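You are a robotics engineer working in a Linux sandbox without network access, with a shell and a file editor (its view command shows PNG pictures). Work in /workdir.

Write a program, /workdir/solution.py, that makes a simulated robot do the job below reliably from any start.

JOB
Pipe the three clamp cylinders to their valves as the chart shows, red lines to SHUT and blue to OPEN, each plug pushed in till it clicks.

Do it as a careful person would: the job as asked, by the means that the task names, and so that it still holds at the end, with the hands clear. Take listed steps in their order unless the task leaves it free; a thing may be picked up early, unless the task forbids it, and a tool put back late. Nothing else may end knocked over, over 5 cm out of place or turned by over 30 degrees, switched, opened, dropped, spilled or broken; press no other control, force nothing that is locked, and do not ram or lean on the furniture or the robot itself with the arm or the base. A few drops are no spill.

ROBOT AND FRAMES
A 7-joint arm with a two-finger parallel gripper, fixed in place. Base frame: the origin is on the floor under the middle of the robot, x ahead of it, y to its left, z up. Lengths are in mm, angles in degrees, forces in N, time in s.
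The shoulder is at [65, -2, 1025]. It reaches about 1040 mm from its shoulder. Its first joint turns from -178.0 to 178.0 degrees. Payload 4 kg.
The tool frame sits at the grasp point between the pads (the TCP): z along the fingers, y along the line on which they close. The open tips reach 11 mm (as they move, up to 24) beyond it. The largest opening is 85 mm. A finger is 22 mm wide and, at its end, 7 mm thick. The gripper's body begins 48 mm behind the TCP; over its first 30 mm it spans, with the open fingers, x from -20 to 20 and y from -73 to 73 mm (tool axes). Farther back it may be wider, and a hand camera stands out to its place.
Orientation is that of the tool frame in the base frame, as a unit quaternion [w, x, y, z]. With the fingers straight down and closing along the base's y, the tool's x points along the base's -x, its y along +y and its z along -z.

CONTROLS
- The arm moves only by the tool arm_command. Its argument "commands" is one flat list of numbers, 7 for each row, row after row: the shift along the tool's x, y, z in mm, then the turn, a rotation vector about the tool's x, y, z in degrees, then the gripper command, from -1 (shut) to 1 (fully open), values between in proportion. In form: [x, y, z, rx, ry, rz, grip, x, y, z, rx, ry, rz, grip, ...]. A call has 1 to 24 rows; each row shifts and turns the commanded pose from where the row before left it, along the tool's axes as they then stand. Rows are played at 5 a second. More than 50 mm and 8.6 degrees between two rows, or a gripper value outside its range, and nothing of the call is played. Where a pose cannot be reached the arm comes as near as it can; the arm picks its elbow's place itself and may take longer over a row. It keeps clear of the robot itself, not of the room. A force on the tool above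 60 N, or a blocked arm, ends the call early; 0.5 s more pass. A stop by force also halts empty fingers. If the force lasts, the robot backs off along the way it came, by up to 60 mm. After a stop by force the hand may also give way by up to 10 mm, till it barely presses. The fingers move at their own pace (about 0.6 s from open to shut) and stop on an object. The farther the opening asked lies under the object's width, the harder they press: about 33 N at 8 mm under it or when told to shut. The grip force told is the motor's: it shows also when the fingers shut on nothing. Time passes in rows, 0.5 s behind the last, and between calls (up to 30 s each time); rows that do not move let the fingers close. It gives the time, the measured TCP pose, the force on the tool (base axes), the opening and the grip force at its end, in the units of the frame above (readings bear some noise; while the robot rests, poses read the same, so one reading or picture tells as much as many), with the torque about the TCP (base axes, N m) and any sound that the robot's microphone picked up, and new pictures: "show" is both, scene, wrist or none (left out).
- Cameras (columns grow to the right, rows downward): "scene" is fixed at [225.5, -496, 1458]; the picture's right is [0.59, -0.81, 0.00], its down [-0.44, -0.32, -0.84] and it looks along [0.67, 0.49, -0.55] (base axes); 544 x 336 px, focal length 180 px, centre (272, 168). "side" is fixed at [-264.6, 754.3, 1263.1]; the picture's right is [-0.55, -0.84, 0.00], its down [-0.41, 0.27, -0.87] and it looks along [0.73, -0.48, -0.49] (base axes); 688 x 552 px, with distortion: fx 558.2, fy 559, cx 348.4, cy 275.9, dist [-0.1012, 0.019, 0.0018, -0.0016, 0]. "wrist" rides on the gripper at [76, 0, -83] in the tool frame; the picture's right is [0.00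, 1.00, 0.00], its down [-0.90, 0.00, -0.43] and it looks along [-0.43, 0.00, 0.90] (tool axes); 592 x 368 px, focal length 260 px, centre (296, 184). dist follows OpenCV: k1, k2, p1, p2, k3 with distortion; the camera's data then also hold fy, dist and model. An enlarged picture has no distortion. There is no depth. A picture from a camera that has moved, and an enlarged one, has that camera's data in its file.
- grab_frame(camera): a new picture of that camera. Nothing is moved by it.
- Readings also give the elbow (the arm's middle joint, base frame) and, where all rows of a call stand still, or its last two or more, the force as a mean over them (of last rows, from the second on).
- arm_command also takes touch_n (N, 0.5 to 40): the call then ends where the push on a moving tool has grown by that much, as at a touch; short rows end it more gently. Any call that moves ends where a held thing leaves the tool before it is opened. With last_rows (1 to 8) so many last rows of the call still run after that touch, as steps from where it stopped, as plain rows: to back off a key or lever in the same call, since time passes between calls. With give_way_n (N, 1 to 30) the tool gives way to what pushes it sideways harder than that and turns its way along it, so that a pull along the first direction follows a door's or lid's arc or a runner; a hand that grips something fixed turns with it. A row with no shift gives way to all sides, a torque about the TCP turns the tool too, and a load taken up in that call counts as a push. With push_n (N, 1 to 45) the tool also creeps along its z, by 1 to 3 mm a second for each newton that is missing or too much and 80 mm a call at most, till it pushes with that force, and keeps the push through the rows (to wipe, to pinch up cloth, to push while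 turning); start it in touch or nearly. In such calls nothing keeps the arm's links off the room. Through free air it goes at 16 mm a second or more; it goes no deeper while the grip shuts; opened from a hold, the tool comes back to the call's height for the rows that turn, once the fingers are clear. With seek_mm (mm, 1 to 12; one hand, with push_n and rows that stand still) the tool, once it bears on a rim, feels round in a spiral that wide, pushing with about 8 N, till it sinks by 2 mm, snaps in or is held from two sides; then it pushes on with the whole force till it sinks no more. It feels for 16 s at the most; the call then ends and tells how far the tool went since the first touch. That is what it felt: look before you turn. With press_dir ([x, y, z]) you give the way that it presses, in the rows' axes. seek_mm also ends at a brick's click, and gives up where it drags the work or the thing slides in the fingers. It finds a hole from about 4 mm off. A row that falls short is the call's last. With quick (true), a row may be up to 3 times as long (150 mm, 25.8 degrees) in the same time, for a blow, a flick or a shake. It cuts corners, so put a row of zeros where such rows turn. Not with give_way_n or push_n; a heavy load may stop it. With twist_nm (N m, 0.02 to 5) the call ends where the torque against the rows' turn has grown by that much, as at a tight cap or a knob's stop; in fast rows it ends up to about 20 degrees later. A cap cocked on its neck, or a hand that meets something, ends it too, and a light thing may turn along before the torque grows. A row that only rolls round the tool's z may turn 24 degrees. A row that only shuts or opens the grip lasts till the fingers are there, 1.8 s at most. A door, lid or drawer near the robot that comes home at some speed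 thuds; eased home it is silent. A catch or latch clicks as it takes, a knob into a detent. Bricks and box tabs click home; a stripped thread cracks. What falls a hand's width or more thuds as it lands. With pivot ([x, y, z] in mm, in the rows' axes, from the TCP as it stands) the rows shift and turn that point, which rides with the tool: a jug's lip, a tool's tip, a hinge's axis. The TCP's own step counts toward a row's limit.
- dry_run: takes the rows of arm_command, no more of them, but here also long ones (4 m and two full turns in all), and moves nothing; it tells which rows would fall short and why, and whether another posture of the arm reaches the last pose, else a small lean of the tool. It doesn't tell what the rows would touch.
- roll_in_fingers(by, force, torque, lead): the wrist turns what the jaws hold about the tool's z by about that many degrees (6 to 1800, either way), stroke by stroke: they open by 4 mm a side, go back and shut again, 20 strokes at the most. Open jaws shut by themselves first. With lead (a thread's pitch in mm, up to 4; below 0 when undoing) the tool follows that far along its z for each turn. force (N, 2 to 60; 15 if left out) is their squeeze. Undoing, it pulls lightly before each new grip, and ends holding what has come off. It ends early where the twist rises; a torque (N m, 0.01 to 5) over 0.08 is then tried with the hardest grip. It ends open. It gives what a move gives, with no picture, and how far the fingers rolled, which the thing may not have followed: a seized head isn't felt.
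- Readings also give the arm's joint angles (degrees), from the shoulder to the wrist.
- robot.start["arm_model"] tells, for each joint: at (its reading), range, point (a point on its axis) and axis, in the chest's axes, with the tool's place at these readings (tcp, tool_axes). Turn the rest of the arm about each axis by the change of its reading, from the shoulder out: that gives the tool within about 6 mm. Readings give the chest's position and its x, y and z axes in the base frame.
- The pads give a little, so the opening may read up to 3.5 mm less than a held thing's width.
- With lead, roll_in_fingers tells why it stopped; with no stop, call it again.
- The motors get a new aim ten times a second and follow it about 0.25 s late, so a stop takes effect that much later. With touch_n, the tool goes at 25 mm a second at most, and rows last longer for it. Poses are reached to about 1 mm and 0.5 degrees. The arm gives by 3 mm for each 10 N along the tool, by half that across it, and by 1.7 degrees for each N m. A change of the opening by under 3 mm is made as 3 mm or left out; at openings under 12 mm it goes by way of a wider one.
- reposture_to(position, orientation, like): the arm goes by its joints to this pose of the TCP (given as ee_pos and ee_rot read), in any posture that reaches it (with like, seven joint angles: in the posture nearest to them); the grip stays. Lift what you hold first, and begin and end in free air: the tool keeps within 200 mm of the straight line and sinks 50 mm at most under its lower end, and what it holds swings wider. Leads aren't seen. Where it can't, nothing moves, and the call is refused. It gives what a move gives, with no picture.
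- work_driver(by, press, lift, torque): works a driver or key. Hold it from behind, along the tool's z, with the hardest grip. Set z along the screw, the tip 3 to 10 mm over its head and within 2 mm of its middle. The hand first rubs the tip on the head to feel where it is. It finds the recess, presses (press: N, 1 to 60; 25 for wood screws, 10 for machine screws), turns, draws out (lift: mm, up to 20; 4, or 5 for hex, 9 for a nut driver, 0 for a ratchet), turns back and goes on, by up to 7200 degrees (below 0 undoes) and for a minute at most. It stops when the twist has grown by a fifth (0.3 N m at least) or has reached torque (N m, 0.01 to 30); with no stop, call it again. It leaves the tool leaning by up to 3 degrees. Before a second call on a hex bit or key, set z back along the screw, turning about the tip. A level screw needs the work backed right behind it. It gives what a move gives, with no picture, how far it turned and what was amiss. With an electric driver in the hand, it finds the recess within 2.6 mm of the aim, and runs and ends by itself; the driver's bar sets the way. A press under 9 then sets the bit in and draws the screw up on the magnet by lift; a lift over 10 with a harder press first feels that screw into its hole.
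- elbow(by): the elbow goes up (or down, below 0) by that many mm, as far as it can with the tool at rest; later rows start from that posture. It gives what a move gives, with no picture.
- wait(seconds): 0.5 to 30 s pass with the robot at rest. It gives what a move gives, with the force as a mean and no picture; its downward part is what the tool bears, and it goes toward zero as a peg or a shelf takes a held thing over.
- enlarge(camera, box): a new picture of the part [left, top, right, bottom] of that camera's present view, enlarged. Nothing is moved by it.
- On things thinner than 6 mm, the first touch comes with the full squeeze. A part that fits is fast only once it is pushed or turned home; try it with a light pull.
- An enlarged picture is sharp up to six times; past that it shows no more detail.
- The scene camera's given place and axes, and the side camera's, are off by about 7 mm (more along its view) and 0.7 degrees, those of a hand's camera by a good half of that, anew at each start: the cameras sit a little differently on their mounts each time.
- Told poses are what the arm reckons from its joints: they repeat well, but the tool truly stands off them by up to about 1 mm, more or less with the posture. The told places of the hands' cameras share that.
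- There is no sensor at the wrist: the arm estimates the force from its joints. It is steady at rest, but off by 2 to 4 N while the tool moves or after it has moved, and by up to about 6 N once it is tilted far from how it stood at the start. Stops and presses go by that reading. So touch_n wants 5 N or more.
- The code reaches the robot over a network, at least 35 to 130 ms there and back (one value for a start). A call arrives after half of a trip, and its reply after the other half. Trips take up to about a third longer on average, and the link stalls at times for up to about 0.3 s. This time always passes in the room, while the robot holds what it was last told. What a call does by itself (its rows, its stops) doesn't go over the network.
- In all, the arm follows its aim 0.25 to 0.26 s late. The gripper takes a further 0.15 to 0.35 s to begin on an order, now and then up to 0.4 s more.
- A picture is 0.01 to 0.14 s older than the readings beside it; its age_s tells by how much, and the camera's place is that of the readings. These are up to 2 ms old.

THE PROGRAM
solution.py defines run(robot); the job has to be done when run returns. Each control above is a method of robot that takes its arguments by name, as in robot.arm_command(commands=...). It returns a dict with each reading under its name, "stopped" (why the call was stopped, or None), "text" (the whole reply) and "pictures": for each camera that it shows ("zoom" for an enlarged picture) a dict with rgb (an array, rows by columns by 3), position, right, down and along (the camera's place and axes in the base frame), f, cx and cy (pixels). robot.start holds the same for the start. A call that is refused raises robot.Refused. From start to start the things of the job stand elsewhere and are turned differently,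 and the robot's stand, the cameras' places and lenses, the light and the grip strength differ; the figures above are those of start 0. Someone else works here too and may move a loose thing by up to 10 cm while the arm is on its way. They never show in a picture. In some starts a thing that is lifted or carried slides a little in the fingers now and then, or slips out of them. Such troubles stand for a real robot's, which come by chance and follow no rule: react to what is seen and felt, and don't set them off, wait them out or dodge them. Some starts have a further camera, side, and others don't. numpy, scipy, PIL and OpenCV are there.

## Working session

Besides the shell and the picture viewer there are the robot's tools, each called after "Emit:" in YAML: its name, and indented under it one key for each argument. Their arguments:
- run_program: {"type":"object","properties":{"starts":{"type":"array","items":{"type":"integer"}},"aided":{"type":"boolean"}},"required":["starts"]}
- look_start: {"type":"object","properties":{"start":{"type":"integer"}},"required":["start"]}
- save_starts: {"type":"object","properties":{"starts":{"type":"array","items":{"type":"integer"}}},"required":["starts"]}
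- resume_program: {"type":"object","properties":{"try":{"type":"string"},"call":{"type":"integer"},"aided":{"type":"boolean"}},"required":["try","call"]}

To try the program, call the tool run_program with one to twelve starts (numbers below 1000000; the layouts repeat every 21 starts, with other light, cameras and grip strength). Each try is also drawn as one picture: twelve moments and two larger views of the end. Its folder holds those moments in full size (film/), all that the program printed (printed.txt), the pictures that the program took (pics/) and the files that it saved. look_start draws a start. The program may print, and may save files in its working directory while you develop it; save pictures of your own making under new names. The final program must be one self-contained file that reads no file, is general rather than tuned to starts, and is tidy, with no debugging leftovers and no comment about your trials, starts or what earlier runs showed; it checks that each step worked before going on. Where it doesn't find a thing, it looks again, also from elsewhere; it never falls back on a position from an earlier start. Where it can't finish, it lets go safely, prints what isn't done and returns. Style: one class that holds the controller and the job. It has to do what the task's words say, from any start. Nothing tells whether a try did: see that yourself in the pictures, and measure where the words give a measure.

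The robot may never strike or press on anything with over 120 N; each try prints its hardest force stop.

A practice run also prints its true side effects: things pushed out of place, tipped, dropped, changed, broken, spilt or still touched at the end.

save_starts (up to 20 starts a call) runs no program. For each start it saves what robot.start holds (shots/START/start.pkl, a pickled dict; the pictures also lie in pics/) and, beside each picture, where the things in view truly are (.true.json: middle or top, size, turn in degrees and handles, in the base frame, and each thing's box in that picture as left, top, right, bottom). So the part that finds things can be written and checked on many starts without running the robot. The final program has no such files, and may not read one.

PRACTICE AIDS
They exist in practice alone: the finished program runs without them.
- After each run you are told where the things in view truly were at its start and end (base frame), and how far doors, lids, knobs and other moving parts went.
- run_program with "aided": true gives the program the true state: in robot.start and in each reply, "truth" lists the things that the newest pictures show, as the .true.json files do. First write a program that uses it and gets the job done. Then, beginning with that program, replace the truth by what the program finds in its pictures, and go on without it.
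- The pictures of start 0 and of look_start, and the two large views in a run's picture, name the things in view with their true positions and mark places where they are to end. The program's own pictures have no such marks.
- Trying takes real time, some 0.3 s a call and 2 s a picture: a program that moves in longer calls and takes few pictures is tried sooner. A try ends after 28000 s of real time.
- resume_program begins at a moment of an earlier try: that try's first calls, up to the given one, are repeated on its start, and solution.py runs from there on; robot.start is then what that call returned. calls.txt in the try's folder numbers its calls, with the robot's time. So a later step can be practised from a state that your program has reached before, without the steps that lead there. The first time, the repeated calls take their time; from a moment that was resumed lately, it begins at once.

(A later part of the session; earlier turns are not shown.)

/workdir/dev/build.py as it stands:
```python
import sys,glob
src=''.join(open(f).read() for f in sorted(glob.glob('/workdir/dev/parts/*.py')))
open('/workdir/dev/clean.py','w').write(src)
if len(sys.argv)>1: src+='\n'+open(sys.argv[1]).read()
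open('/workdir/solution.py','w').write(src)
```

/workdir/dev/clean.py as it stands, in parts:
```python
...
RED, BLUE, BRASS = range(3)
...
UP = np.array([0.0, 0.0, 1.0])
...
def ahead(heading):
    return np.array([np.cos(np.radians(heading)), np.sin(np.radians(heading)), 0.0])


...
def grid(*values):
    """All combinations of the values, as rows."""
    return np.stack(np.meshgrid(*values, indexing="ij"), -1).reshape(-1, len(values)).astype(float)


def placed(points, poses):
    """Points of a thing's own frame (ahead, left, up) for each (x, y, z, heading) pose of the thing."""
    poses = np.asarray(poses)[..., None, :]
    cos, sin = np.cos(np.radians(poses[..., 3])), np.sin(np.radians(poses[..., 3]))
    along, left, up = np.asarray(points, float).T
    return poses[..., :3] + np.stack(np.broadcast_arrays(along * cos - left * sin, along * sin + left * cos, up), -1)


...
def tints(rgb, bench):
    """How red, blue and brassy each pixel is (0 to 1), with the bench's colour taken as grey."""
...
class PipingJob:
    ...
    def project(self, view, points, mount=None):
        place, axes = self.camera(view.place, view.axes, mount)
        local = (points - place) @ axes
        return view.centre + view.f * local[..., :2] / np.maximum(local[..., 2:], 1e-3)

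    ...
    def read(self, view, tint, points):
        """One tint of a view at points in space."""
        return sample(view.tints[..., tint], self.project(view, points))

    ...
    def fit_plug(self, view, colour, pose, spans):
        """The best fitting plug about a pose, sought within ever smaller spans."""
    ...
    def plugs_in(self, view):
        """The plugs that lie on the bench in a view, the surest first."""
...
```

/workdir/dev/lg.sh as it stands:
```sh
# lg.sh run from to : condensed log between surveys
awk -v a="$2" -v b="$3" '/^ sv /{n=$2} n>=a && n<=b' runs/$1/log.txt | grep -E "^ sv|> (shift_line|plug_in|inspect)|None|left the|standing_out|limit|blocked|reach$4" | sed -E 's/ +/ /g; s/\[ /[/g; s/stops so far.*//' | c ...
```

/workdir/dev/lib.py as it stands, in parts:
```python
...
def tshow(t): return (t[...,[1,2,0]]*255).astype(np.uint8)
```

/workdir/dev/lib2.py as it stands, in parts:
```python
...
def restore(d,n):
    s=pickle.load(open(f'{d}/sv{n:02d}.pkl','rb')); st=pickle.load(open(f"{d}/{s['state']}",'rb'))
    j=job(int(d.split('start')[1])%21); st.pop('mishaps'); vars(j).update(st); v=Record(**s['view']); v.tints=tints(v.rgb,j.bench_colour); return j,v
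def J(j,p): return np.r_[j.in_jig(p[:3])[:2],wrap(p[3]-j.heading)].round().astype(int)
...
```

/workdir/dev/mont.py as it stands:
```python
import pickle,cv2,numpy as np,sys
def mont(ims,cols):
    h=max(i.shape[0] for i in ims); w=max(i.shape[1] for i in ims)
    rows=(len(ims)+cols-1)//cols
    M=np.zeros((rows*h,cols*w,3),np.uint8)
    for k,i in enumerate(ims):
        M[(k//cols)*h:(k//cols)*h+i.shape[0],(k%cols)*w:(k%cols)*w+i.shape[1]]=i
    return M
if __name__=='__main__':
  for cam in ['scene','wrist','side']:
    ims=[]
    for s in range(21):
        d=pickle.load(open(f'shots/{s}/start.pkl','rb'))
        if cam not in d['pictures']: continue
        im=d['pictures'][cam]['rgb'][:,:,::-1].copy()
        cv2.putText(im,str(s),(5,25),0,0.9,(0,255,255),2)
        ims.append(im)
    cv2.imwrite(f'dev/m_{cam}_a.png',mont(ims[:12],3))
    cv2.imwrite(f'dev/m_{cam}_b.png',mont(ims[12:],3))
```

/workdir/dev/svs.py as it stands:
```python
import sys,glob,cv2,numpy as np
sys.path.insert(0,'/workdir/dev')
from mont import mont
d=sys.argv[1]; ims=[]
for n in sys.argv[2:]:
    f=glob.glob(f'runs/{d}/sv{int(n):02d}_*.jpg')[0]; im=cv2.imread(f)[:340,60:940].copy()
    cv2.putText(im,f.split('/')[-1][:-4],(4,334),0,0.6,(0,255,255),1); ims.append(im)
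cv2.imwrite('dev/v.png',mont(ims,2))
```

Emit:
run_program:
  starts: [8,10,11,13,14,16]
  aided: true

```text
start 8: the program ran to its end; ended at 807 s after 504 calls; force stops 0; side effects: none; picture: runs/023_start8/film.png
truly, at the start (base frame, mm): red air line middle [363.0, 170.0, 743.0]; red air plug middle [168.0, 378.0, 747.0], turned 43.0 degrees; red air plug middle [558.0, -38.0, 747.0], turned 43.0 degrees; red air line middle [380.0, 292.0, 743.0]; red air plug middle [190.0, 504.0, 747.0], turned 42.0 degrees; red air plug middle [570.0, 80.0, 747.0], turned 42.0 degrees; red air line middle [472.0, 383.0, 743.0]; red air plug middle [287.0, 599.0, 747.0], turned 37.0 degrees; red air plug middle [661.0, 169.0, 747.0], turned 41.0 degrees; blue air line middle [463.0, 146.0, 743.0]; blue air plug middle [253.0, 339.0, 747.0], turned 47.0 degrees; blue air plug middle [673.0, -47.0, 747.0], turned 47.0 degrees; blue air line middle [554.0, 173.0, 743.0]; blue air plug middle [346.0, 368.0, 747.0], turned 47.0 degrees; blue air plug middle [762.0, -22.0, 747.0], turned 47.0 degrees; blue air line middle [513.0, 263.0, 743.0]
truly, at the end (base frame, mm): red air line middle [503.0, 176.0, 757.0]; red air plug middle [467.0, 384.0, 780.0], turned -45.0 degrees; red air plug middle [713.0, 138.0, 780.0], turned 137.0 degrees; red air line middle [462.0, 214.0, 750.0]; red air plug middle [416.0, 435.0, 780.0], turned -44.0 degrees; red air plug middle [654.0, 14.0, 747.0], turned 51.0 degrees; red air line middle [409.0, 293.0, 756.0]; red air plug middle [366.0, 486.0, 780.0], turned -45.0 degrees; red air plug middle [572.0, 279.0, 780.0], turned 135.0 degrees; blue air line middle [547.0, 143.0, 757.0]; blue air plug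 middle [493.0, 358.0, 780.0], turned -44.0 degrees; blue air plug middle [737.0, 111.0, 780.0], turned 170.0 degrees; blue air line middle [429.0, 254.0, 754.0]; blue air plug middle [391.0, 460.0, 780.0], turned -45.0 degrees; blue air plug middle [598.0, 254.0, 780.0], turned 136.0 degrees; blue air line middle [517.0, 193.0, 755.0]
Stopped: no plug that is left can be seen and gripped.
Not done: 2A to clamp 2 SHUT.
l21/0 f P3 f P9 f P1 f P7 f P2 ? f P11 f P5 l! lu! l14/0! l14/0u! <slip> l21/0! ? l! ? lu ? f <slip> p <row 11: F> ? l l! lu <row 1: F> l ? lu ? f P0 f P6 ? f P4 f P10 ? ? ? ? ? ? ? ? ? ? ? ? ? ? ? ? ? ?

start 10: the program ran to its end; ended at 610 s after 384 calls; force stops 0; side effects: none; picture: runs/023_start10/film.png
truly, at the start (base frame, mm): red air line middle [405.0, 63.0, 743.0]; red air plug middle [201.0, 261.0, 747.0], turned 46.0 degrees; red air plug middle [610.0, -136.0, 747.0], turned 46.0 degrees; red air line middle [411.0, 192.0, 743.0]; red air plug middle [214.0, 398.0, 747.0], turned 44.0 degrees; red air plug middle [610.0, -13.0, 747.0], turned 44.0 degrees; red air line middle [443.0, 287.0, 743.0]; red air plug middle [271.0, 513.0, 747.0], turned 39.0 degrees; red air plug middle [612.0, 60.0, 747.0], turned 37.0 degrees; blue air line middle [479.0, 43.0, 743.0]; blue air plug middle [274.0, 241.0, 747.0], turned 46.0 degrees; blue air plug middle [685.0, -153.0, 747.0], turned 46.0 degrees; blue air line middle [436.0, 119.0, 743.0]; blue air plug middle [220.0, 304.0, 747.0], turned 50.0 degrees; blue air plug middle [653.0, -66.0, 747.0], turned 50.0 degrees; blue air line middle [491.0, 247.0, 744.0]
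truly, at the end (base frame, mm): red air line middle [380.0, 213.0, 759.0]; red air plug middle [366.0, 415.0, 780.0], turned -44.0 degrees; red air plug middle [572.0, 209.0, 780.0], turned 135.0 degrees; red air line middle [497.0, 117.0, 756.0]; red air plug middle [467.0, 313.0, 780.0], turned -45.0 degrees; red air plug middle [713.0, 67.0, 780.0], turned 135.0 degrees; red air line middle [445.0, 163.0, 756.0]; red air plug middle [416.0, 364.0, 780.0], turned -45.0 degrees; red air plug middle [643.0, 138.0, 780.0], turned 135.0 degrees; blue air line middle [530.0, 78.0, 757.0]; blue air plug middle [493.0, 288.0, 780.0], turned -45.0 degrees; blue air plug middle [739.0, 42.0, 780.0], turned 135.0 degrees; blue air line middle [466.0, 138.0, 756.0]; blue air plug middle [442.0, 339.0, 780.0], turned -45.0 degrees; blue air plug middle [668.0, 112.0, 780.0], turned 134.0 degrees; blue air line middle [434.0, 180.0, 757.0]
l21/0 f P1 f P7 NOCLICK out7:2.9 f P8 l f P2 f P9 f P3 f P10 f P4 f P11 f P5 f P6 l f P0

start 11: the program ran to its end; ended at 691 s after 424 calls; force stops 0; side effects: none; picture: runs/023_start11/film.png
truly, at the start (base frame, mm): red air line middle [421.0, 182.0, 743.0]; red air plug middle [220.0, 383.0, 747.0], turned 45.0 degrees; red air plug middle [623.0, -20.0, 747.0], turned 45.0 degrees; red air line middle [443.0, 271.0, 743.0]; red air plug middle [252.0, 483.0, 747.0], turned 42.0 degrees; red air plug middle [632.0, 58.0, 747.0], turned 40.0 degrees; red air line middle [517.0, 349.0, 743.0]; red air plug middle [336.0, 569.0, 747.0], turned 39.0 degrees; red air plug middle [697.0, 128.0, 747.0], turned 39.0 degrees; blue air line middle [526.0, 150.0, 743.0]; blue air plug middle [317.0, 344.0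, 747.0], turned 46.0 degrees; blue air plug middle [736.0, -42.0, 747.0], turned 49.0 degrees; blue air line middle [487.0, 203.0, 743.0]; blue air plug middle [277.0, 397.0, 747.0], turned 48.0 degrees; blue air plug middle [694.0, 9.0, 747.0], turned 42.0 degrees; blue air line middle [672.0, 226.0, 743.0]
truly, at the end (base frame, mm): red air line middle [573.0, 176.0, 760.0]; red air plug middle [538.0, 384.0, 780.0], turned -43.0 degrees; red air plug middle [784.0, 138.0, 780.0], turned 137.0 degrees; red air line middle [503.0, 245.0, 757.0]; red air plug middle [487.0, 435.0, 780.0], turned -45.0 degrees; red air plug middle [713.0, 209.0, 780.0], turned 137.0 degrees; red air line middle [470.0, 279.0, 756.0]; red air plug middle [436.0, 486.0, 780.0], turned -45.0 degrees; red air plug middle [643.0, 279.0, 780.0], turned 136.0 degrees; blue air line middle [601.0, 150.0, 759.0]; blue air plug middle [564.0, 358.0, 780.0], turned -45.0 degrees; blue air plug middle [810.0, 112.0, 780.0], turned 136.0 degrees; blue air line middle [528.0, 216.0, 756.0]; blue air plug middle [513.0, 409.0, 780.0], turned -45.0 degrees; blue air plug middle [739.0, 183.0, 780.0], turned 137.0 degrees; blue air line middle [501.0, 251.0, 757.0]
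f P0 f P6 l14/20 f P7 l l f P1 f P3 l f P9 f P2 l f P8 f P11 l f P5 f P4 f P10

start 13: the program ran to its end; ended at 645 s after 404 calls; force stops 0; side effects: none; picture: runs/023_start13/film.png
truly, at the start (base frame, mm): red air line middle [434.0, 108.0, 743.0]; red air plug middle [241.0, 318.0, 747.0], turned 43.0 degrees; red air plug middle [626.0, -102.0, 747.0], turned 43.0 degrees; red air line middle [482.0, 179.0, 743.0]; red air plug middle [288.0, 388.0, 747.0], turned 43.0 degrees; red air plug middle [679.0, -27.0, 747.0], turned 43.0 degrees; red air line middle [511.0, 284.0, 743.0]; red air plug middle [341.0, 493.0, 747.0], turned 65.0 degrees; red air plug middle [677.0, 62.0, 747.0], turned 39.0 degrees; blue air line middle [552.0, 36.0, 743.0]; blue air plug middle [351.0, 238.0, 747.0], turned 45.0 degrees; blue air plug middle [754.0, -165.0, 747.0], turned 45.0 degrees; blue air line middle [545.0, 127.0, 743.0]; blue air plug middle [350.0, 334.0, 747.0], turned 44.0 degrees; blue air plug middle [740.0, -81.0, 747.0], turned 43.0 degrees; blue air line middle [578.0, 240.0, 744.0]
truly, at the end (base frame, mm): red air line middle [575.0, 107.0, 757.0]; red air plug middle [538.0, 313.0, 780.0], turned -45.0 degrees; red air plug middle [784.0, 67.0, 780.0], turned -75.0 degrees; red air line middle [461.0, 210.0, 757.0]; red air plug middle [436.0, 415.0, 780.0], turned -44.0 degrees; red air plug middle [643.0, 209.0, 780.0], turned 135.0 degrees; red air line middle [510.0, 175.0, 755.0]; red air plug middle [487.0, 364.0, 780.0], turned -45.0 degrees; red air plug middle [713.0, 138.0, 780.0], turned -168.0 degrees; blue air line middle [472.0, 194.0, 757.0]; blue air plug middle [462.0, 390.0, 780.0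], turned -43.0 degrees; blue air plug middle [668.0, 183.0, 780.0], turned 136.0 degrees; blue air line middle [600.0, 82.0, 757.0]; blue air plug middle [564.0, 288.0, 780.0], turned -45.0 degrees; blue air plug middle [810.0, 42.0, 780.0], turned 135.0 degrees; blue air line middle [527.0, 149.0, 755.0]
l14/0 f P2 l f P8 f P9 f P3 l! f P4 f P10 f P11 l f P5 f P7 f P1 f P0 lu f P6

start 14: the program ran to its end; ended at 638 s after 384 calls; force stops 0; side effects: none; picture: runs/023_start14/film.png
truly, at the start (base frame, mm): red air line middle [393.0, 145.0, 743.0]; red air plug middle [185.0, 340.0, 747.0], turned 47.0 degrees; red air plug middle [601.0, -49.0, 747.0], turned 47.0 degrees; red air line middle [469.0, 142.0, 743.0]; red air plug middle [260.0, 335.0, 747.0], turned 48.0 degrees; red air plug middle [678.0, -51.0, 747.0], turned 47.0 degrees; red air line middle [490.0, 251.0, 743.0]; red air plug middle [287.0, 449.0, 747.0], turned 45.0 degrees; red air plug middle [678.0, 44.0, 747.0], turned 29.0 degrees; blue air line middle [390.0, 227.0, 744.0]; blue air plug middle [194.0, 430.0, 747.0], turned 43.0 degrees; blue air plug middle [583.0, 25.0, 747.0], turned 56.0 degrees; blue air line middle [539.0, 153.0, 744.0]; blue air plug middle [359.0, 355.0, 747.0], turned 17.0 degrees; blue air plug middle [762.0, -20.0, 747.0], turned 43.0 degrees; blue air line middle [530.0, 299.0, 743.0]
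truly, at the end (base frame, mm): red air line middle [547.0, 137.0, 758.0]; red air plug middle [503.0, 349.0, 780.0], turned -45.0 degrees; red air plug middle [749.0, 102.0, 780.0], turned 135.0 degrees; red air line middle [449.0, 239.0, 756.0]; red air plug middle [401.0, 450.0, 780.0], turned -43.0 degrees; red air plug middle [607.0, 244.0, 780.0], turned -180.0 degrees; red air line middle [473.0, 209.0, 755.0]; red air plug middle [452.0, 399.0, 780.0], turned -44.0 degrees; red air plug middle [678.0, 173.0, 780.0], turned 136.0 degrees; blue air line middle [552.0, 135.0, 762.0]; blue air plug middle [528.0, 323.0, 780.0], turned -45.0 degrees; blue air plug middle [774.0, 77.0, 780.0], turned 136.0 degrees; blue air line middle [466.0, 220.0, 754.0]; blue air plug middle [426.0, 425.0, 780.0], turned 123.0 degrees; blue air plug middle [633.0, 218.0, 780.0], turned 135.0 degrees; blue air line middle [496.0, 187.0, 755.0]
l21/0 f P9 l14/0 f P3 f P2 l f P8 f P1 f P7 f P0 f P6 f P4 f P10 f P11 f P5

start 16: the program ran to its end; ended at 611 s after 372 calls; force stops 0; side effects: none; picture: runs/023_start16/film.png
truly, at the start (base frame, mm): red air line middle [330.0, 153.0, 743.0]; red air plug middle [126.0, 352.0, 747.0], turned 46.0 degrees; red air plug middle [523.0, -56.0, 747.0], turned 39.0 degrees; red air line middle [328.0, 267.0, 743.0]; red air plug middle [135.0, 475.0, 747.0], turned 43.0 degrees; red air plug middle [527.0, 66.0, 747.0], turned 44.0 degrees; red air line middle [441.0, 284.0, 743.0]; red air plug middle [223.0, 469.0, 747.0], turned 50.0 degrees; red air plug middle [659.0, 101.0, 747.0], turned 50.0 degrees; blue air line middle [396.0, 114.0, 743.0]; blue air plug middle [200.0, 321.0, 747.0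], turned 43.0 degrees; blue air plug middle [591.0, -94.0, 747.0], turned 37.0 degrees; blue air line middle [484.0, 156.0, 744.0]; blue air plug middle [332.0, 393.0, 747.0], turned 26.0 degrees; blue air plug middle [682.0, -45.0, 747.0], turned 46.0 degrees; blue air line middle [442.0, 220.0, 743.0]
truly, at the end (base frame, mm): red air line middle [469.0, 140.0, 758.0]; red air plug middle [432.0, 349.0, 780.0], turned -45.0 degrees; red air plug middle [678.0, 102.0, 780.0], turned 137.0 degrees; red air line middle [342.0, 254.0, 757.0]; red air plug middle [330.0, 450.0, 780.0], turned -45.0 degrees; red air plug middle [537.0, 244.0, 780.0], turned 134.0 degrees; red air line middle [401.0, 203.0, 756.0]; red air plug middle [381.0, 399.0, 780.0], turned -45.0 degrees; red air plug middle [607.0, 173.0, 780.0], turned 135.0 degrees; blue air line middle [493.0, 116.0, 758.0]; blue air plug middle [457.0, 323.0, 780.0], turned -45.0 degrees; blue air plug middle [703.0, 77.0, 780.0], turned 135.0 degrees; blue air line middle [379.0, 224.0, 755.0]; blue air plug middle [356.0, 425.0, 780.0], turned -45.0 degrees; blue air plug middle [562.0, 218.0, 780.0], turned 135.0 degrees; blue air line middle [420.0, 184.0, 757.0]
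l21/0 f P1 f P7 f P8 f P2 f P9 l f P3 f P0 f P6 f P4 f P10 f P5 f P11
```

```bash
cd /workdir; bash dev/lg.sh 023_start8 4 40 | head -90; ls runs/023_start8/sv*.jpg | wc -l; python3 dev/svs.py 023_start8 3 4 5 6 7 8 13 14
```

```text
 sv 4 emptied []
 > plug_in task B[68 -107 93]s1.37->1 m46 FIRM@[68 -107 93] (#91)
 < standing_out 1 0.2
 sv 5 emptied []
 > plug_in task B[542 -100 -80]s1.30->7 m30 FIRM@[542 -100 -80] (#112)
 < standing_out 7 0.5
 sv 6 emptied []
 > plug_in task R[-139 -121 88]s1.23->2 m49 FIRM@[-139 -121 88] (#134)
 < standing_out 2 0.8
 sv 7 emptied []
 < best_move task R[441 -161 -83]s1.40->8 m48 22.0 None
 > plug_in task B[595 -168 -87]s1.25->11 m172 FIRM@[595 -168 -87] (#154)
 < standing_out 11 0.3
 sv 8 emptied []
 > plug_in task B[40 -198 89]s1.29->5 m161 FIRM@[40 -198 89] (#181)
 < standing_out 5 0.3
 sv 9 emptied []
 > shift_line task R[441 -155 -87]s1.39->8 m11 move g(t0 l0 u0 o23)@[441 -155 -87] to [445 -180 -87] rest [447 -180 -88] w31 (#204)
 sv 10 emptied []
 > shift_line task R[442 -158 -88]s1.33->8 m9 move g(t0 l0 u180 o23)@[442 -158 -88] to [446 -183 -88] rest [448 -182 -89] w31 (#215)
 sv 11 emptied []
 > shift_line task R[442 -160 -89]s1.11->8 m13 move g(t0 l14 u0 o20)@[442 -160 -89] to [446 -185 -89] rest [448 -185 -91] w32 (#227)
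 sv 12 emptied []
 > shift_line task R[442 -160 -88]s1.13->8 m14 move g(t0 l14 u180 o20)@[442 -160 -88] to [447 -185 -88] rest [448 -185 -89] w31 (#238)
 sv 13 emptied []
 > shift_line task R[442 -161 -89]s1.19->8 m14 move g(t0 l21 u0 o20)@[442 -161 -89] to [446 -185 -89] rest [448 -186 -91] w31 (#250)
 #258 1 [441.8 -168.7 28.5] F [-0. -0. 0.] w 0.0 t 422 J -7 -40 17 -5 row 1: the held thing left the tool; the commanded pose is now the mea 
 sv 14 emptied []
 < best_move task R[440 -140 -80]s1.34->8 m19 22.0 None
 > shift_line task R[-80 8 79]s1.24->0 m19 move g(t0 l0 u0 o23)@[-80 8 79] to [-88 -15 99] rest [-92 -15 96] w29 (#264)
 < close_look g(t0 l0 u0 o23)@[-80 8 79] None
 sv 15 emptied []
 < best_move task R[440 -140 -80]s1.40->8 m40 22.0 None
 > shift_line task R[-79 9 77]s1.28->0 m49 move g(t0 l0 u180 o23)@[-79 9 77] to [-88 -15 97] rest [-91 -15 95] w30 (#270)
 sv 16 emptied []
 < best_move task R[440 -140 -80]s1.40->8 m40 22.0 None
 > plug_in task R[-89 -15 89]s1.25->0 m49 FIRM@[-89 -15 89] (#285)
 #294 21 [-64.7 -22. 86.2] F [-1. 0. -2.] w 0.0 t 481 J -17 -3 48 74 row 4: the held thing left the tool; the commanded pose is now the mea 
 sv 17 emptied []
 > shift_line task R[440 -140 -80]s1.37->8 m32 move g(t8 l0 u0 o14)@[227 -200 -85] to [333 -94 -65] rest [544 -144 -92] w7 (#299)
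 sv 18 emptied []
 < best_move task R[536 -137 -83]s1.08->8 m50 22.0 None
 > shift_line task R[474 -134 -85]s1.31->10 m41 move g(t0 l0 u0 o23)@[474 -134 -85] to [422 -196 -105] rest [425 -203 -128] w25 (#317)
 sv 19 emptied []
 > shift_line task R[533 -134 -88]s0.98->8 m46 move g(t0 l0 u0 o23)@[533 -134 -88] to [531 -192 -88] rest [534 -193 -95] w28 (#334)
 sv 20 emptied []
 > shift_line task R[533 -135 -87]s0.95->8 m43 move g(t0 l0 u180 o23)@[533 -135 -87] to [531 -193 -87] rest [534 -193 -94] w28 (#347)
 sv 21 emptied []
 > shift_line task R[425 -198 -107]s1.41->8 m4 move g(t0 l0 u0 o23)@[425 -198 -107] to [448 -207 -107] rest [449 -207 -107] w30 (#362)
 sv 22 emptied []
 < best_move task R[532 -141 -90]s0.00->8 m0 22.0 None
 > shift_line task R[-79 3 81]s1.27->0 m15 move g(t0 l0 u180 o23)@[-79 3 81] to [-81 -22 101] rest [-84 -22 101] w29 (#377)
 sv 23 emptied []
 < best_move task R[532 -143 -90]s0.00->8 m0 22.0 None
 > plug_in task R[-81 -24 99]s1.31->0 m16 FIRM@[-81 -24 99] (#393)
 < standing_out 0 0.5
 sv 24 emptied []
 > plug_in task R[449 -207 -111]s1.34->6 m22 FIRM@[449 -207 -111] (#414)
 < standing_out 6 0.3
 sv 25 emptied []
 < best_move task R[531 -141 -88]s0.00->8 m0 22.0 None
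 > plug_in task R[-64 -225 87]s1.26->4 m54 FIRM@[-64 -225 87] (#438)
 < standing_out 4 0.3
 sv 26 emptied []
 > plug_in task R[506 -245 -71]s1.42->10 m35 FIRM@[506 -245 -71] (#459)
 < standing_out 10 0.5
 sv 27 emptied []
 < best_move task R[529 -144 -92]s0.00->8 m0 22.0 None
 < best_move task R[529 -144 -92]s0.00->8 m0 0.0 None
 sv 28 emptied []
 < best_move task R[524 -139 -86]s0.00->8 m0 22.0 None
 < best_move task R[524 -139 -86]s0.00->8 m0 0.0 None
 sv 29 emptied []
 < best_move task R[534 -140 -86]s0.00->8 m0 22.0 None
 < best_move task R[534 -140 -86]s0.00->8 m0 0.0 None
 sv 30 emptied []
 < best_move task R[533 -141 -88]s0.00->8 m0 22.0 None
 < best_move task R[533 -141 -88]s0.00->8 m0 0.0 None
 sv 31 emptied []
 < best_move task R[530 -141 -88]s0.00->8 m0 22.0 None
 < best_move task R[530 -141 -88]s0.00->8 m0 0.0 None
 sv 32 emptied []
 < best_move task R[508 -138 -82]s0.00->8 m0 22.0 None
 < best_move task R[508 -138 -82]s0.00->8 m0 0.0 None
 sv 33 emptied []
 < best_move task R[536 -140 -88]s0.00->8 m0 22.0 None
 < best_move task R[536 -140 -88]s0.00->8 m0 0.0 None
 sv 34 emptied []
 < best_move task R[534 -143 -90]s0.00->8 m0 22.0 None
 < best_move task R[534 -143 -90]s0.00->8 m0 0.0 None
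36
```

View /workdir/dev/v.png

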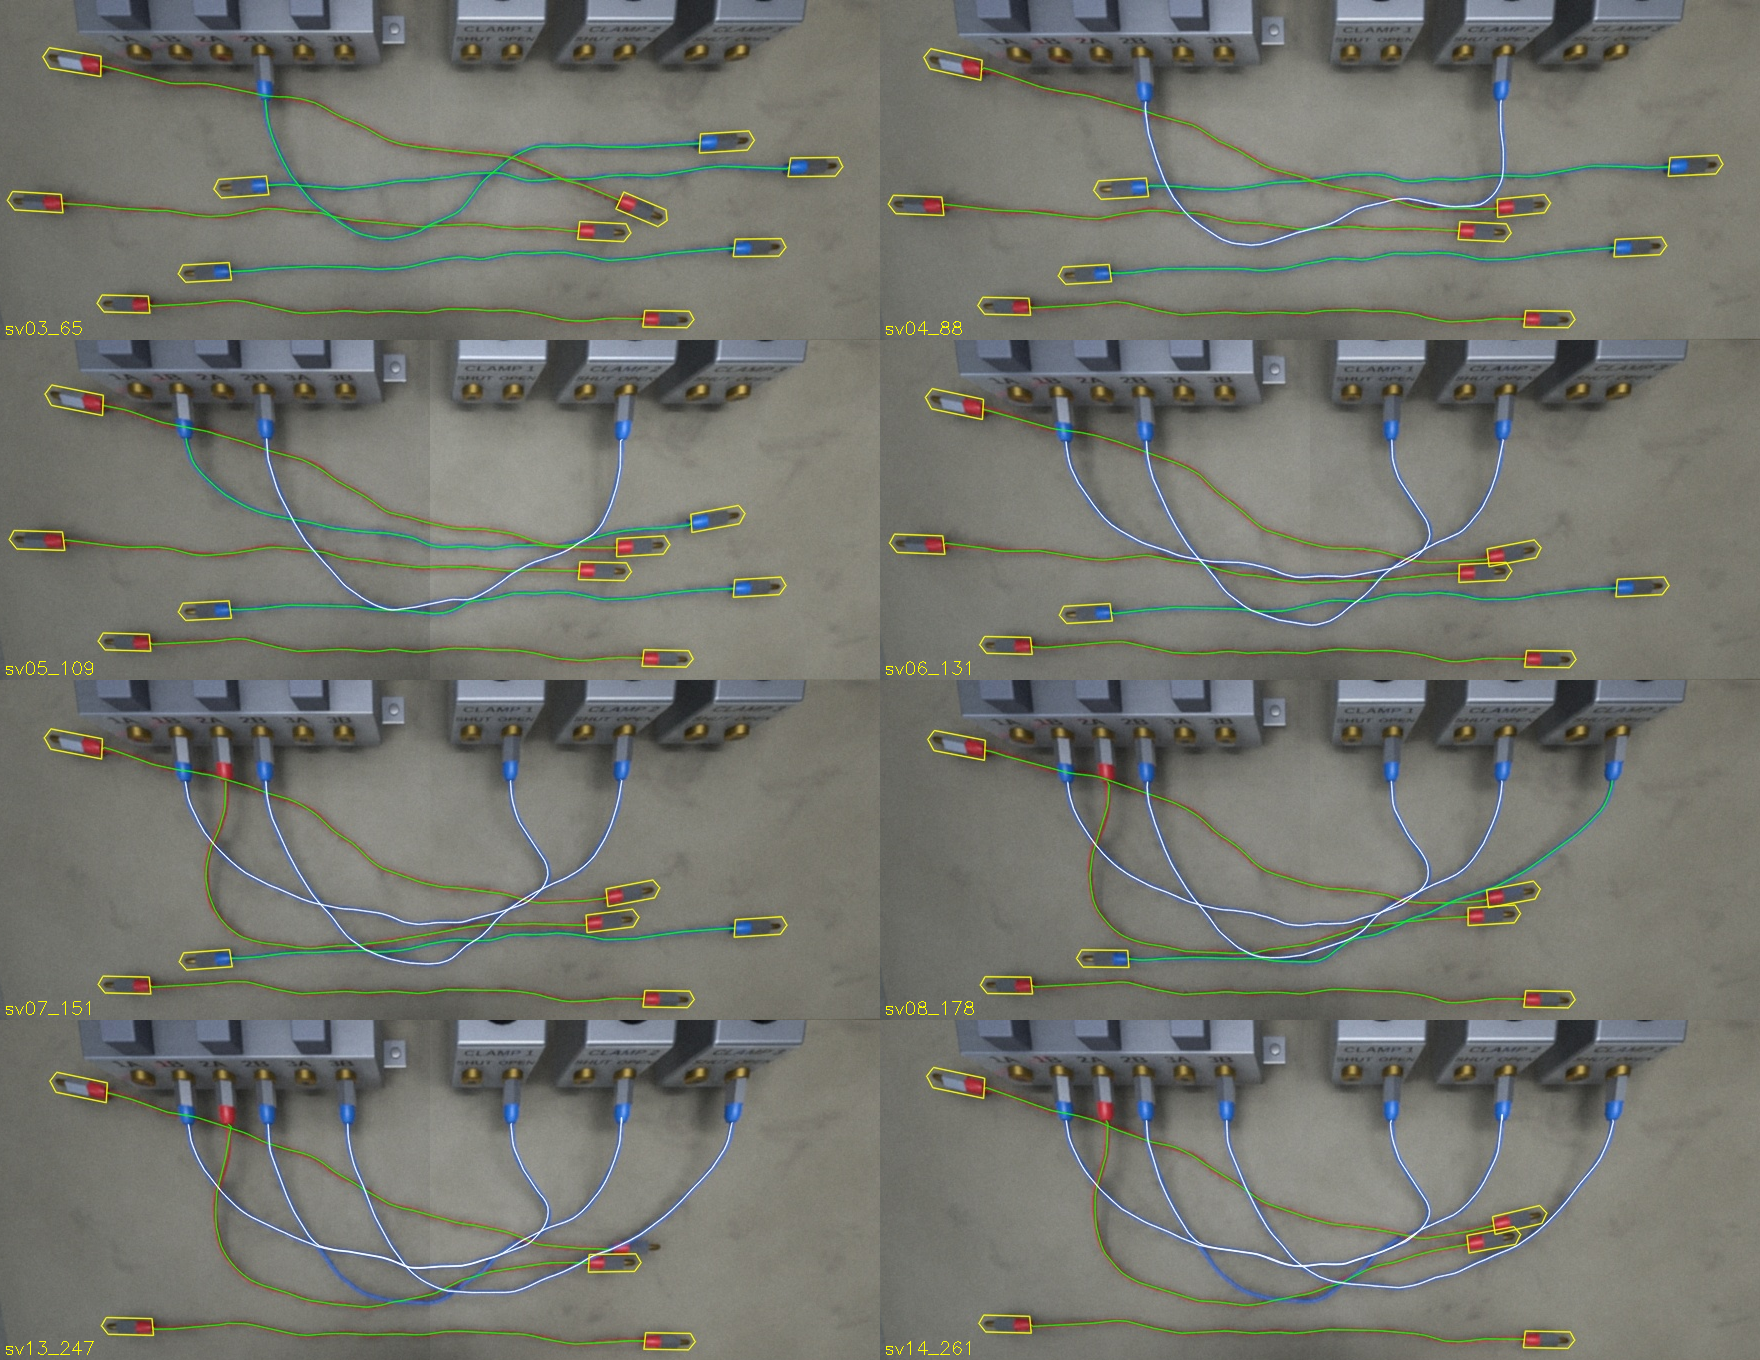

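```bash
cd /workdir; python3 dev/svs.py 023_start8 17 18 19 21 22 24 27 32; awk '/^ sv 9 /,/^ sv 11 /' runs/023_start8/log.txt | cut -c1-170
```

```text
 sv 9 emptied []
   line R[-81   8  80]s1.27 R[ 462 -144  -92]s0.00 m0 L530
   line R[ -64 -226   88]s1.29 R[ 507 -244  -91]s1.32 m53 L533
   line R[ 72 -10   0]p2 R[ 441 -155  -87]s1.39 m11 L532
 < best_move  task R[ 441 -155  -87]s1.39->8 m11 22.0 move g(t0 l0 u0 o23)@[ 441 -155  -87] to [ 445 -180  -87] rest [ 447 -180  -88] w31
 > shift_line  task R[ 441 -155  -87]s1.39->8 m11 move g(t0 l0 u0 o23)@[ 441 -155  -87] to [ 445 -180  -87] rest [ 447 -180  -88] w31 (#204)
  > take  g(t0 l0 u0 o23)@[ 441 -155  -87] (#204)
   #205 15  [ 408.5 -158.2  101.6] F [-0.  1.  0.] w 23.0 t 341 J 41 -32 56 -25  
    #206 truth [ 440.6 -154.6    6.6] 48.0 90 in tool [32.6 -2.3 94.9]
   < close_look  g(t0 l0 u0 o23)@[ 441 -155  -87] [ 441 -156  -87]
   > lower g(t0 l0 u0 o23) [ 441 -156  -87] (#206)
    #207 4  [ 441.1 -155.6   52.5] F [1. 0. 0.] w 23.0 t 342 J 37 -35 52 -21  
    #208 2  [ 440.3 -155.1   48. ] F [1. 1. 1.] w 23.0 t 343 J 37 -36 51 -21  
    #209 8 7 [ 440.3 -155.2   36.9] F [ 1.  0. -0.] w 23.8 t 345 J 36 -36 49 -20 row 7: F 
   < lower False
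   #210 1  [ 440.4 -155.1   37. ] F [ 1. -1. -0.] w 23.8 t 346 J 36 -36 50 -20  
   #211 4  [ 440.5 -154.6   82. ] F [-0.  0. -1.] w 23.0 t 347 J 38 -33 55 -23  
 #212 5  [ 440.4 -154.9  169.9] F [1. 0. 1.] w 23.0 t 349 J 41 -27 66 -27  
 > survey 0 (#212)
  #213 13  [ 245.2 -197.8  352.2] F [ 1.  2. -1.] w 85.0 t 352 J 27 -6 66 24  
 < survey 
 sv 10 emptied []
   line R[-81   8  80]s1.26 R[ 462 -148  -95]s0.00 m0 L530
   line R[ 508 -244  -90]s1.30 R[ -64 -226   88]s1.28 m48 L534
   line R[ 72 -10   0]p2 R[ 442 -158  -88]s1.33 m9 L533
 < best_move  task R[ 442 -158  -88]s1.33->8 m9 22.0 move g(t0 l0 u180 o23)@[ 442 -158  -88] to [ 446 -183  -88] rest [ 448 -182  -89] w31
 > shift_line  task R[ 442 -158  -88]s1.33->8 m9 move g(t0 l0 u180 o23)@[ 442 -158  -88] to [ 446 -183  -88] rest [ 448 -182  -89] w31 (#215)
  > take  g(t0 l0 u180 o23)@[ 442 -158  -88] (#215)
   #216 18  [ 473.7 -156.3  101. ] F [-1.  0. -1.] w 22.7 t 358 J 16 -14 56 143  
    #217 truth [ 462.5 -141.2    6.6] 49.0 90 in tool [ 9.9 15.6 94.5]
   < close_look  g(t0 l0 u180 o23)@[ 442 -158  -88] [ 442 -158  -89]
   > lower g(t0 l0 u180 o23) [ 442 -158  -89] (#217)
    #218 4  [ 441.8 -157.7   52.5] F [1. 0. 0.] w 22.7 t 359 J 14 -14 46 140  
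    #219 2  [ 442.7 -157.3   48.2] F [ 1. -0.  0.] w 22.7 t 360 J 14 -14 45 140  
    #220 2  [ 441.6 -157.9   48.5] F [0. 0. 0.] w 22.7 t 361 J 14 -14 46 140  
    #221 8 7 [ 441.7 -157.3   37.8] F [-0.  0.  2.] w 22.7 t 363 J 15 -16 45 142 row 6: F 
   < lower False
   #222 1  [ 441.8 -157.7   37.7] F [-0.  0.  3.] w 22.7 t 364 J 15 -16 45 142  
   #223 4  [ 442.3 -158.1   82.2] F [ 2. -0. -0.] w 22.7 t 365 J 16 -14 50 140  
 #224 5  [ 442.  -157.9  169.9] F [ 1.  1. -1.] w 22.7 t 367 J 18 -12 63 138  
 > survey 0 (#224)
  #225 16  [ 244.5 -196.9  351.4] F [1. 1. 0.] w 85.3 t 370 J 26 -6 66 24  
 < survey 
 sv 11 emptied []
```

View /workdir/dev/v.png

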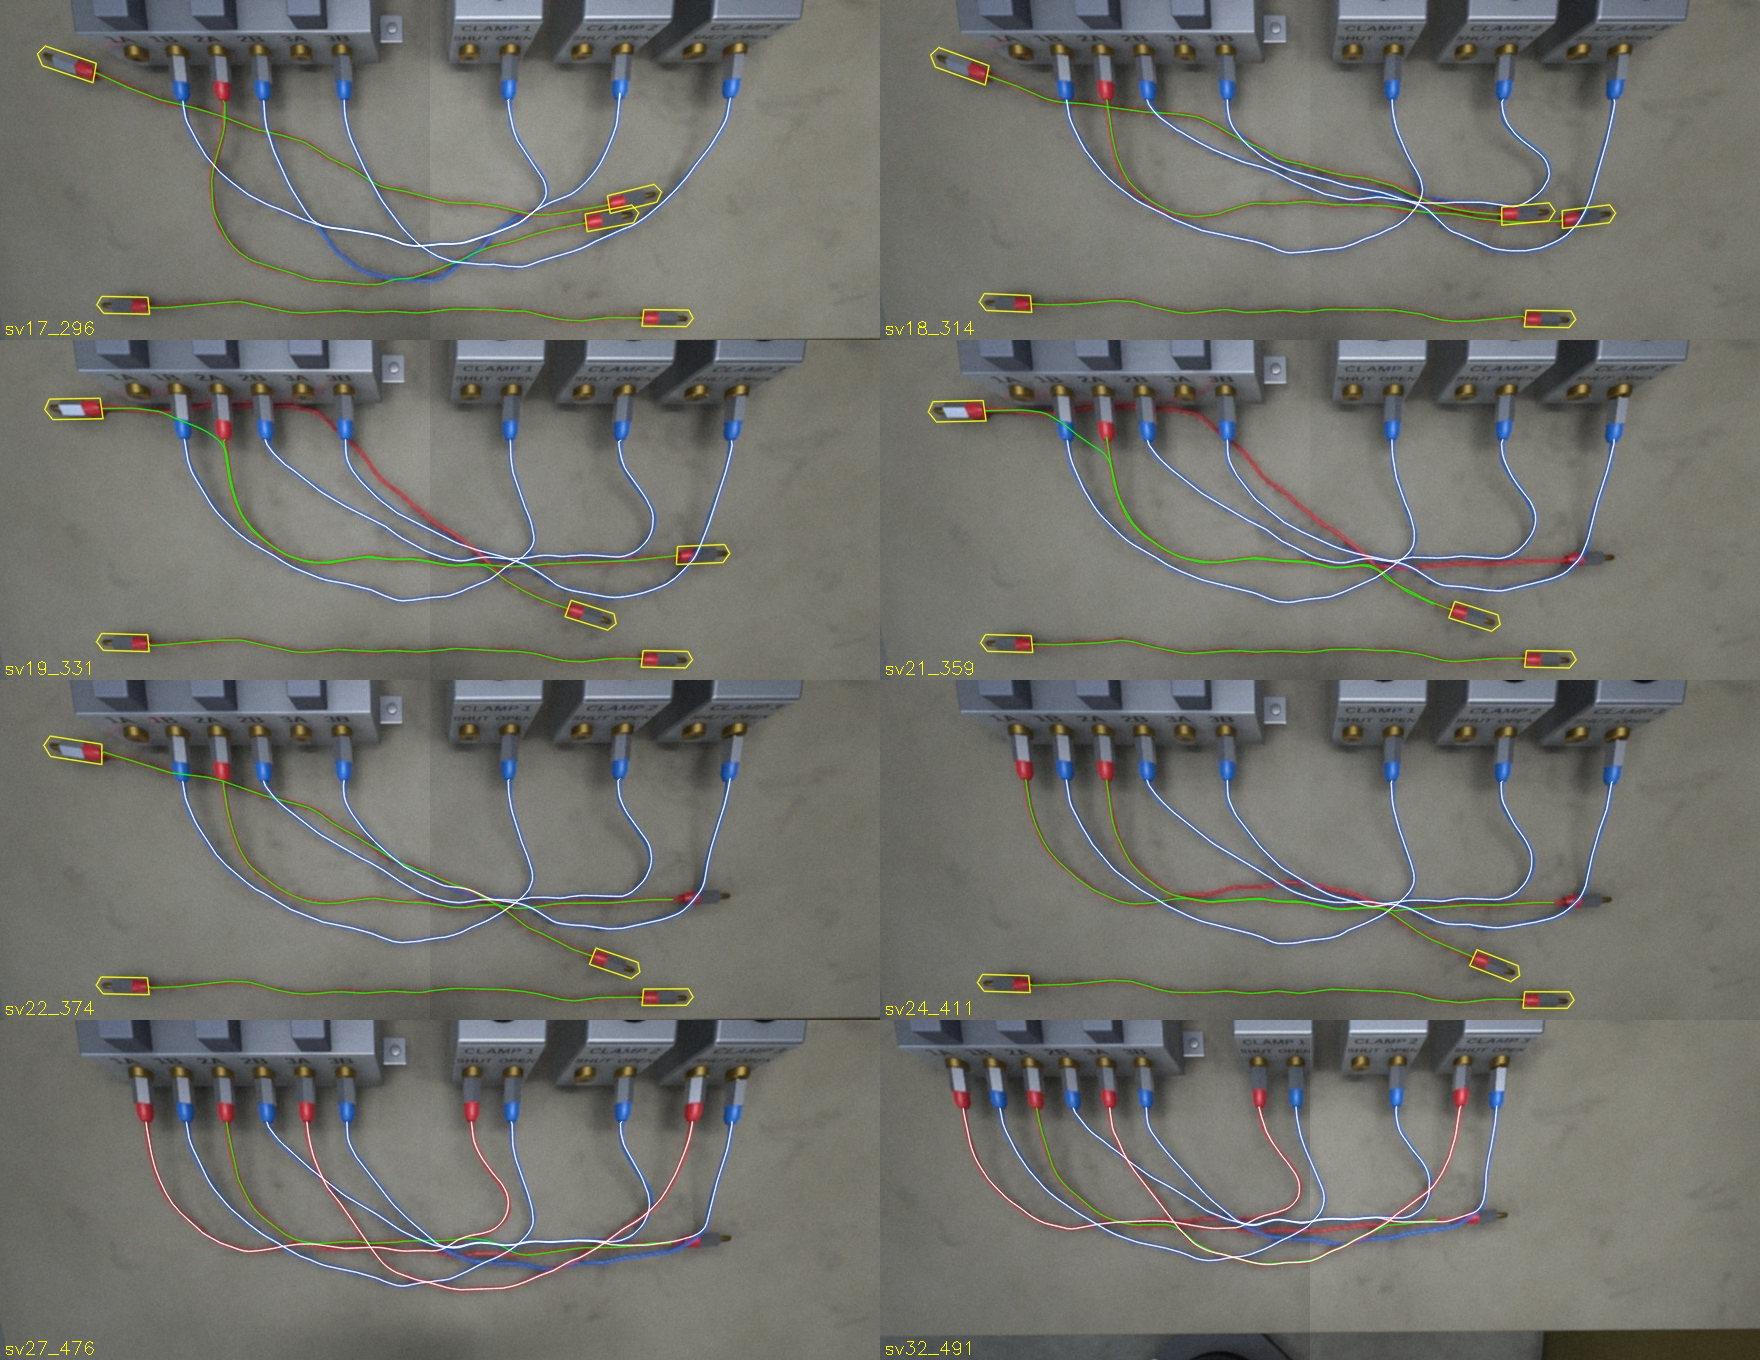

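```bash
cd /workdir; cp -r dev/parts dev/parts_023; cat dev/lib.py; cat > dev/t_det.py <<'E'
exec(open('dev/lib2.py').read())
import sys
bad=0;n=0
for d in sorted(glob.glob('runs/02[2-9]_start*')):
    out=[]
    for k in range(len(glob.glob(d+'/sv*.pkl'))):
        j,v=restore(d,k); P=j.plugs_in(v); n+=1
        e=len(P)+len(j.plugged)-12
        if e: out.append(f'{k}:{e:+d}'); bad+=1
    print(d,' '.join(out))
print(bad,n)
E
time python3 dev/t_det.py
```

```text
import sys,pickle,time,json,glob,os; sys.path.insert(0,'/workdir/dev')
from mont import mont
os.system('python3 /workdir/dev/build.py >/dev/null') if False else None
exec(''.join(open(f).read() for f in sorted(glob.glob('/workdir/dev/parts/*.py'))))
np.set_printoptions(suppress=True,precision=1,linewidth=200)
def pic(path):
    d=json.load(open(path[:-4]+'.json')); d={k:(np.array(v) if isinstance(v,list) else v) for k,v in d.items()}
    d['rgb']=cv2.imread(path)[:,:,::-1].copy(); return d
def job(s):
    return PipingJob(Record(start=pickle.load(open(f'/workdir/shots/{s}/start.pkl','rb'))))
def tshow(t): return (t[...,[1,2,0]]*255).astype(np.uint8)
runs/022_start2 
runs/022_start6 
runs/022_start7 11:-1
runs/022_start8 11:-1 12:-1 14:+1 16:-1 17:-1 19:-1 20:-1 21:-1 22:-1 23:-1 24:-1 25:-1 26:-1 27:-1 28:-1 29:-1 30:-1 31:-1 32:-1 33:-1 34:-1 36:-1 37:-1 38:-1 39:-1 40:-1 41:-1 42:-1 45:-1 50:+1 61:-1 62:-1 66:+1 69:-1 70:-1
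runs/023_start10 
runs/023_start11 
runs/023_start13 
runs/023_start14 
runs/023_start16 
runs/023_start8 9:-1 10:-1 11:-1 12:-1 13:-1 21:-1 22:-1 23:-1 24:-1 25:-1 26:-1 27:-1 28:-1 29:-1 30:-1 31:-1 32:-1 33:-1 34:-1 35:-1
56 261
real	1m4.016s
user	1m3.236s
sys	0m0.785s
```

```bash
cd /workdir; cat > dev/t_c.py <<'E'
exec(open('dev/lib2.py').read())
ims=[]
for d,k,q in (('023_start8',9,(462,-141,-88)),('023_start8',13,(462,-141,-88)),('023_start8',19,(533,-135,-87)),('023_start8',21,(533,-135,-87)),('023_start8',27,(533,-138,-87)),('023_start8',28,(533,-138,-87)),('023_start8',29,(533,-138,-87)),('023_start8',30,(533,-138,-87))):
    j,v=restore('runs/'+d,k)
    pose=np.array([*(j.ports[0]+ahead(j.heading-90)*q[0]+ahead(j.heading)*q[1]-UP*33),j.heading+q[2]])
    f=j.fit_plug(v,RED,pose,(6,3,1.2)); view=v
    def mean(tint, along, left, up): return j.read(view, tint, placed(grid(along, left, [up]), f.pose)).mean(-1)
    def boot(c): return (mean(c, np.arange(-22, -10, 1.5), [-3, 0, 3], 5) + mean(c, [-17, -14, -11], [-5.5, 5.5], 2)) / 2
    print(k,J(j,f.pose),'score %.2f boot %.2f other %.2f nose %.2f body %.2f'%(f.score,boot(0),boot(1),mean(BRASS, np.arange(12, 24, 1.5), [-2.2, 0, 2.2], 2),mean(0, [-9.3, -8, -6, -3, 0, 3, 6], [-4, 0, 4], 6)))
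    c=j.project(v,pose[:3]).astype(int); sl=np.s_[c[1]-30:c[1]+30,c[0]-55:c[0]+45]
    ims.append(cv2.resize(np.vstack([v.rgb[sl][:,:,::-1],tshow(v.tints[sl])]),None,fx=3,fy=3))
cv2.imwrite('dev/v.png',mont(ims,4))
E
python3 dev/t_c.py
```

```text
9 [ 461 -139  -84] score 0.70 boot 0.49 other 0.16 nose 0.44 body 0.00
13 [ 467 -146  -86] score 0.70 boot 0.50 other 0.16 nose 0.41 body 0.00
19 [ 532 -134  -89] score 0.98 boot 0.82 other 0.03 nose 0.29 body 0.00
21 [ 532 -144 -110] score 0.66 boot 0.73 other 0.03 nose 0.00 body 0.07
27 [ 539 -139  -85] score 0.64 boot 0.47 other 0.16 nose 0.38 body 0.01
28 [ 538 -139  -85] score 0.60 boot 0.42 other 0.13 nose 0.45 body 0.01
29 [ 539 -139  -85] score 0.56 boot 0.45 other 0.16 nose 0.27 body 0.01
30 [ 538 -139  -87] score 0.47 boot 0.37 other 0.12 nose 0.30 body 0.00
```

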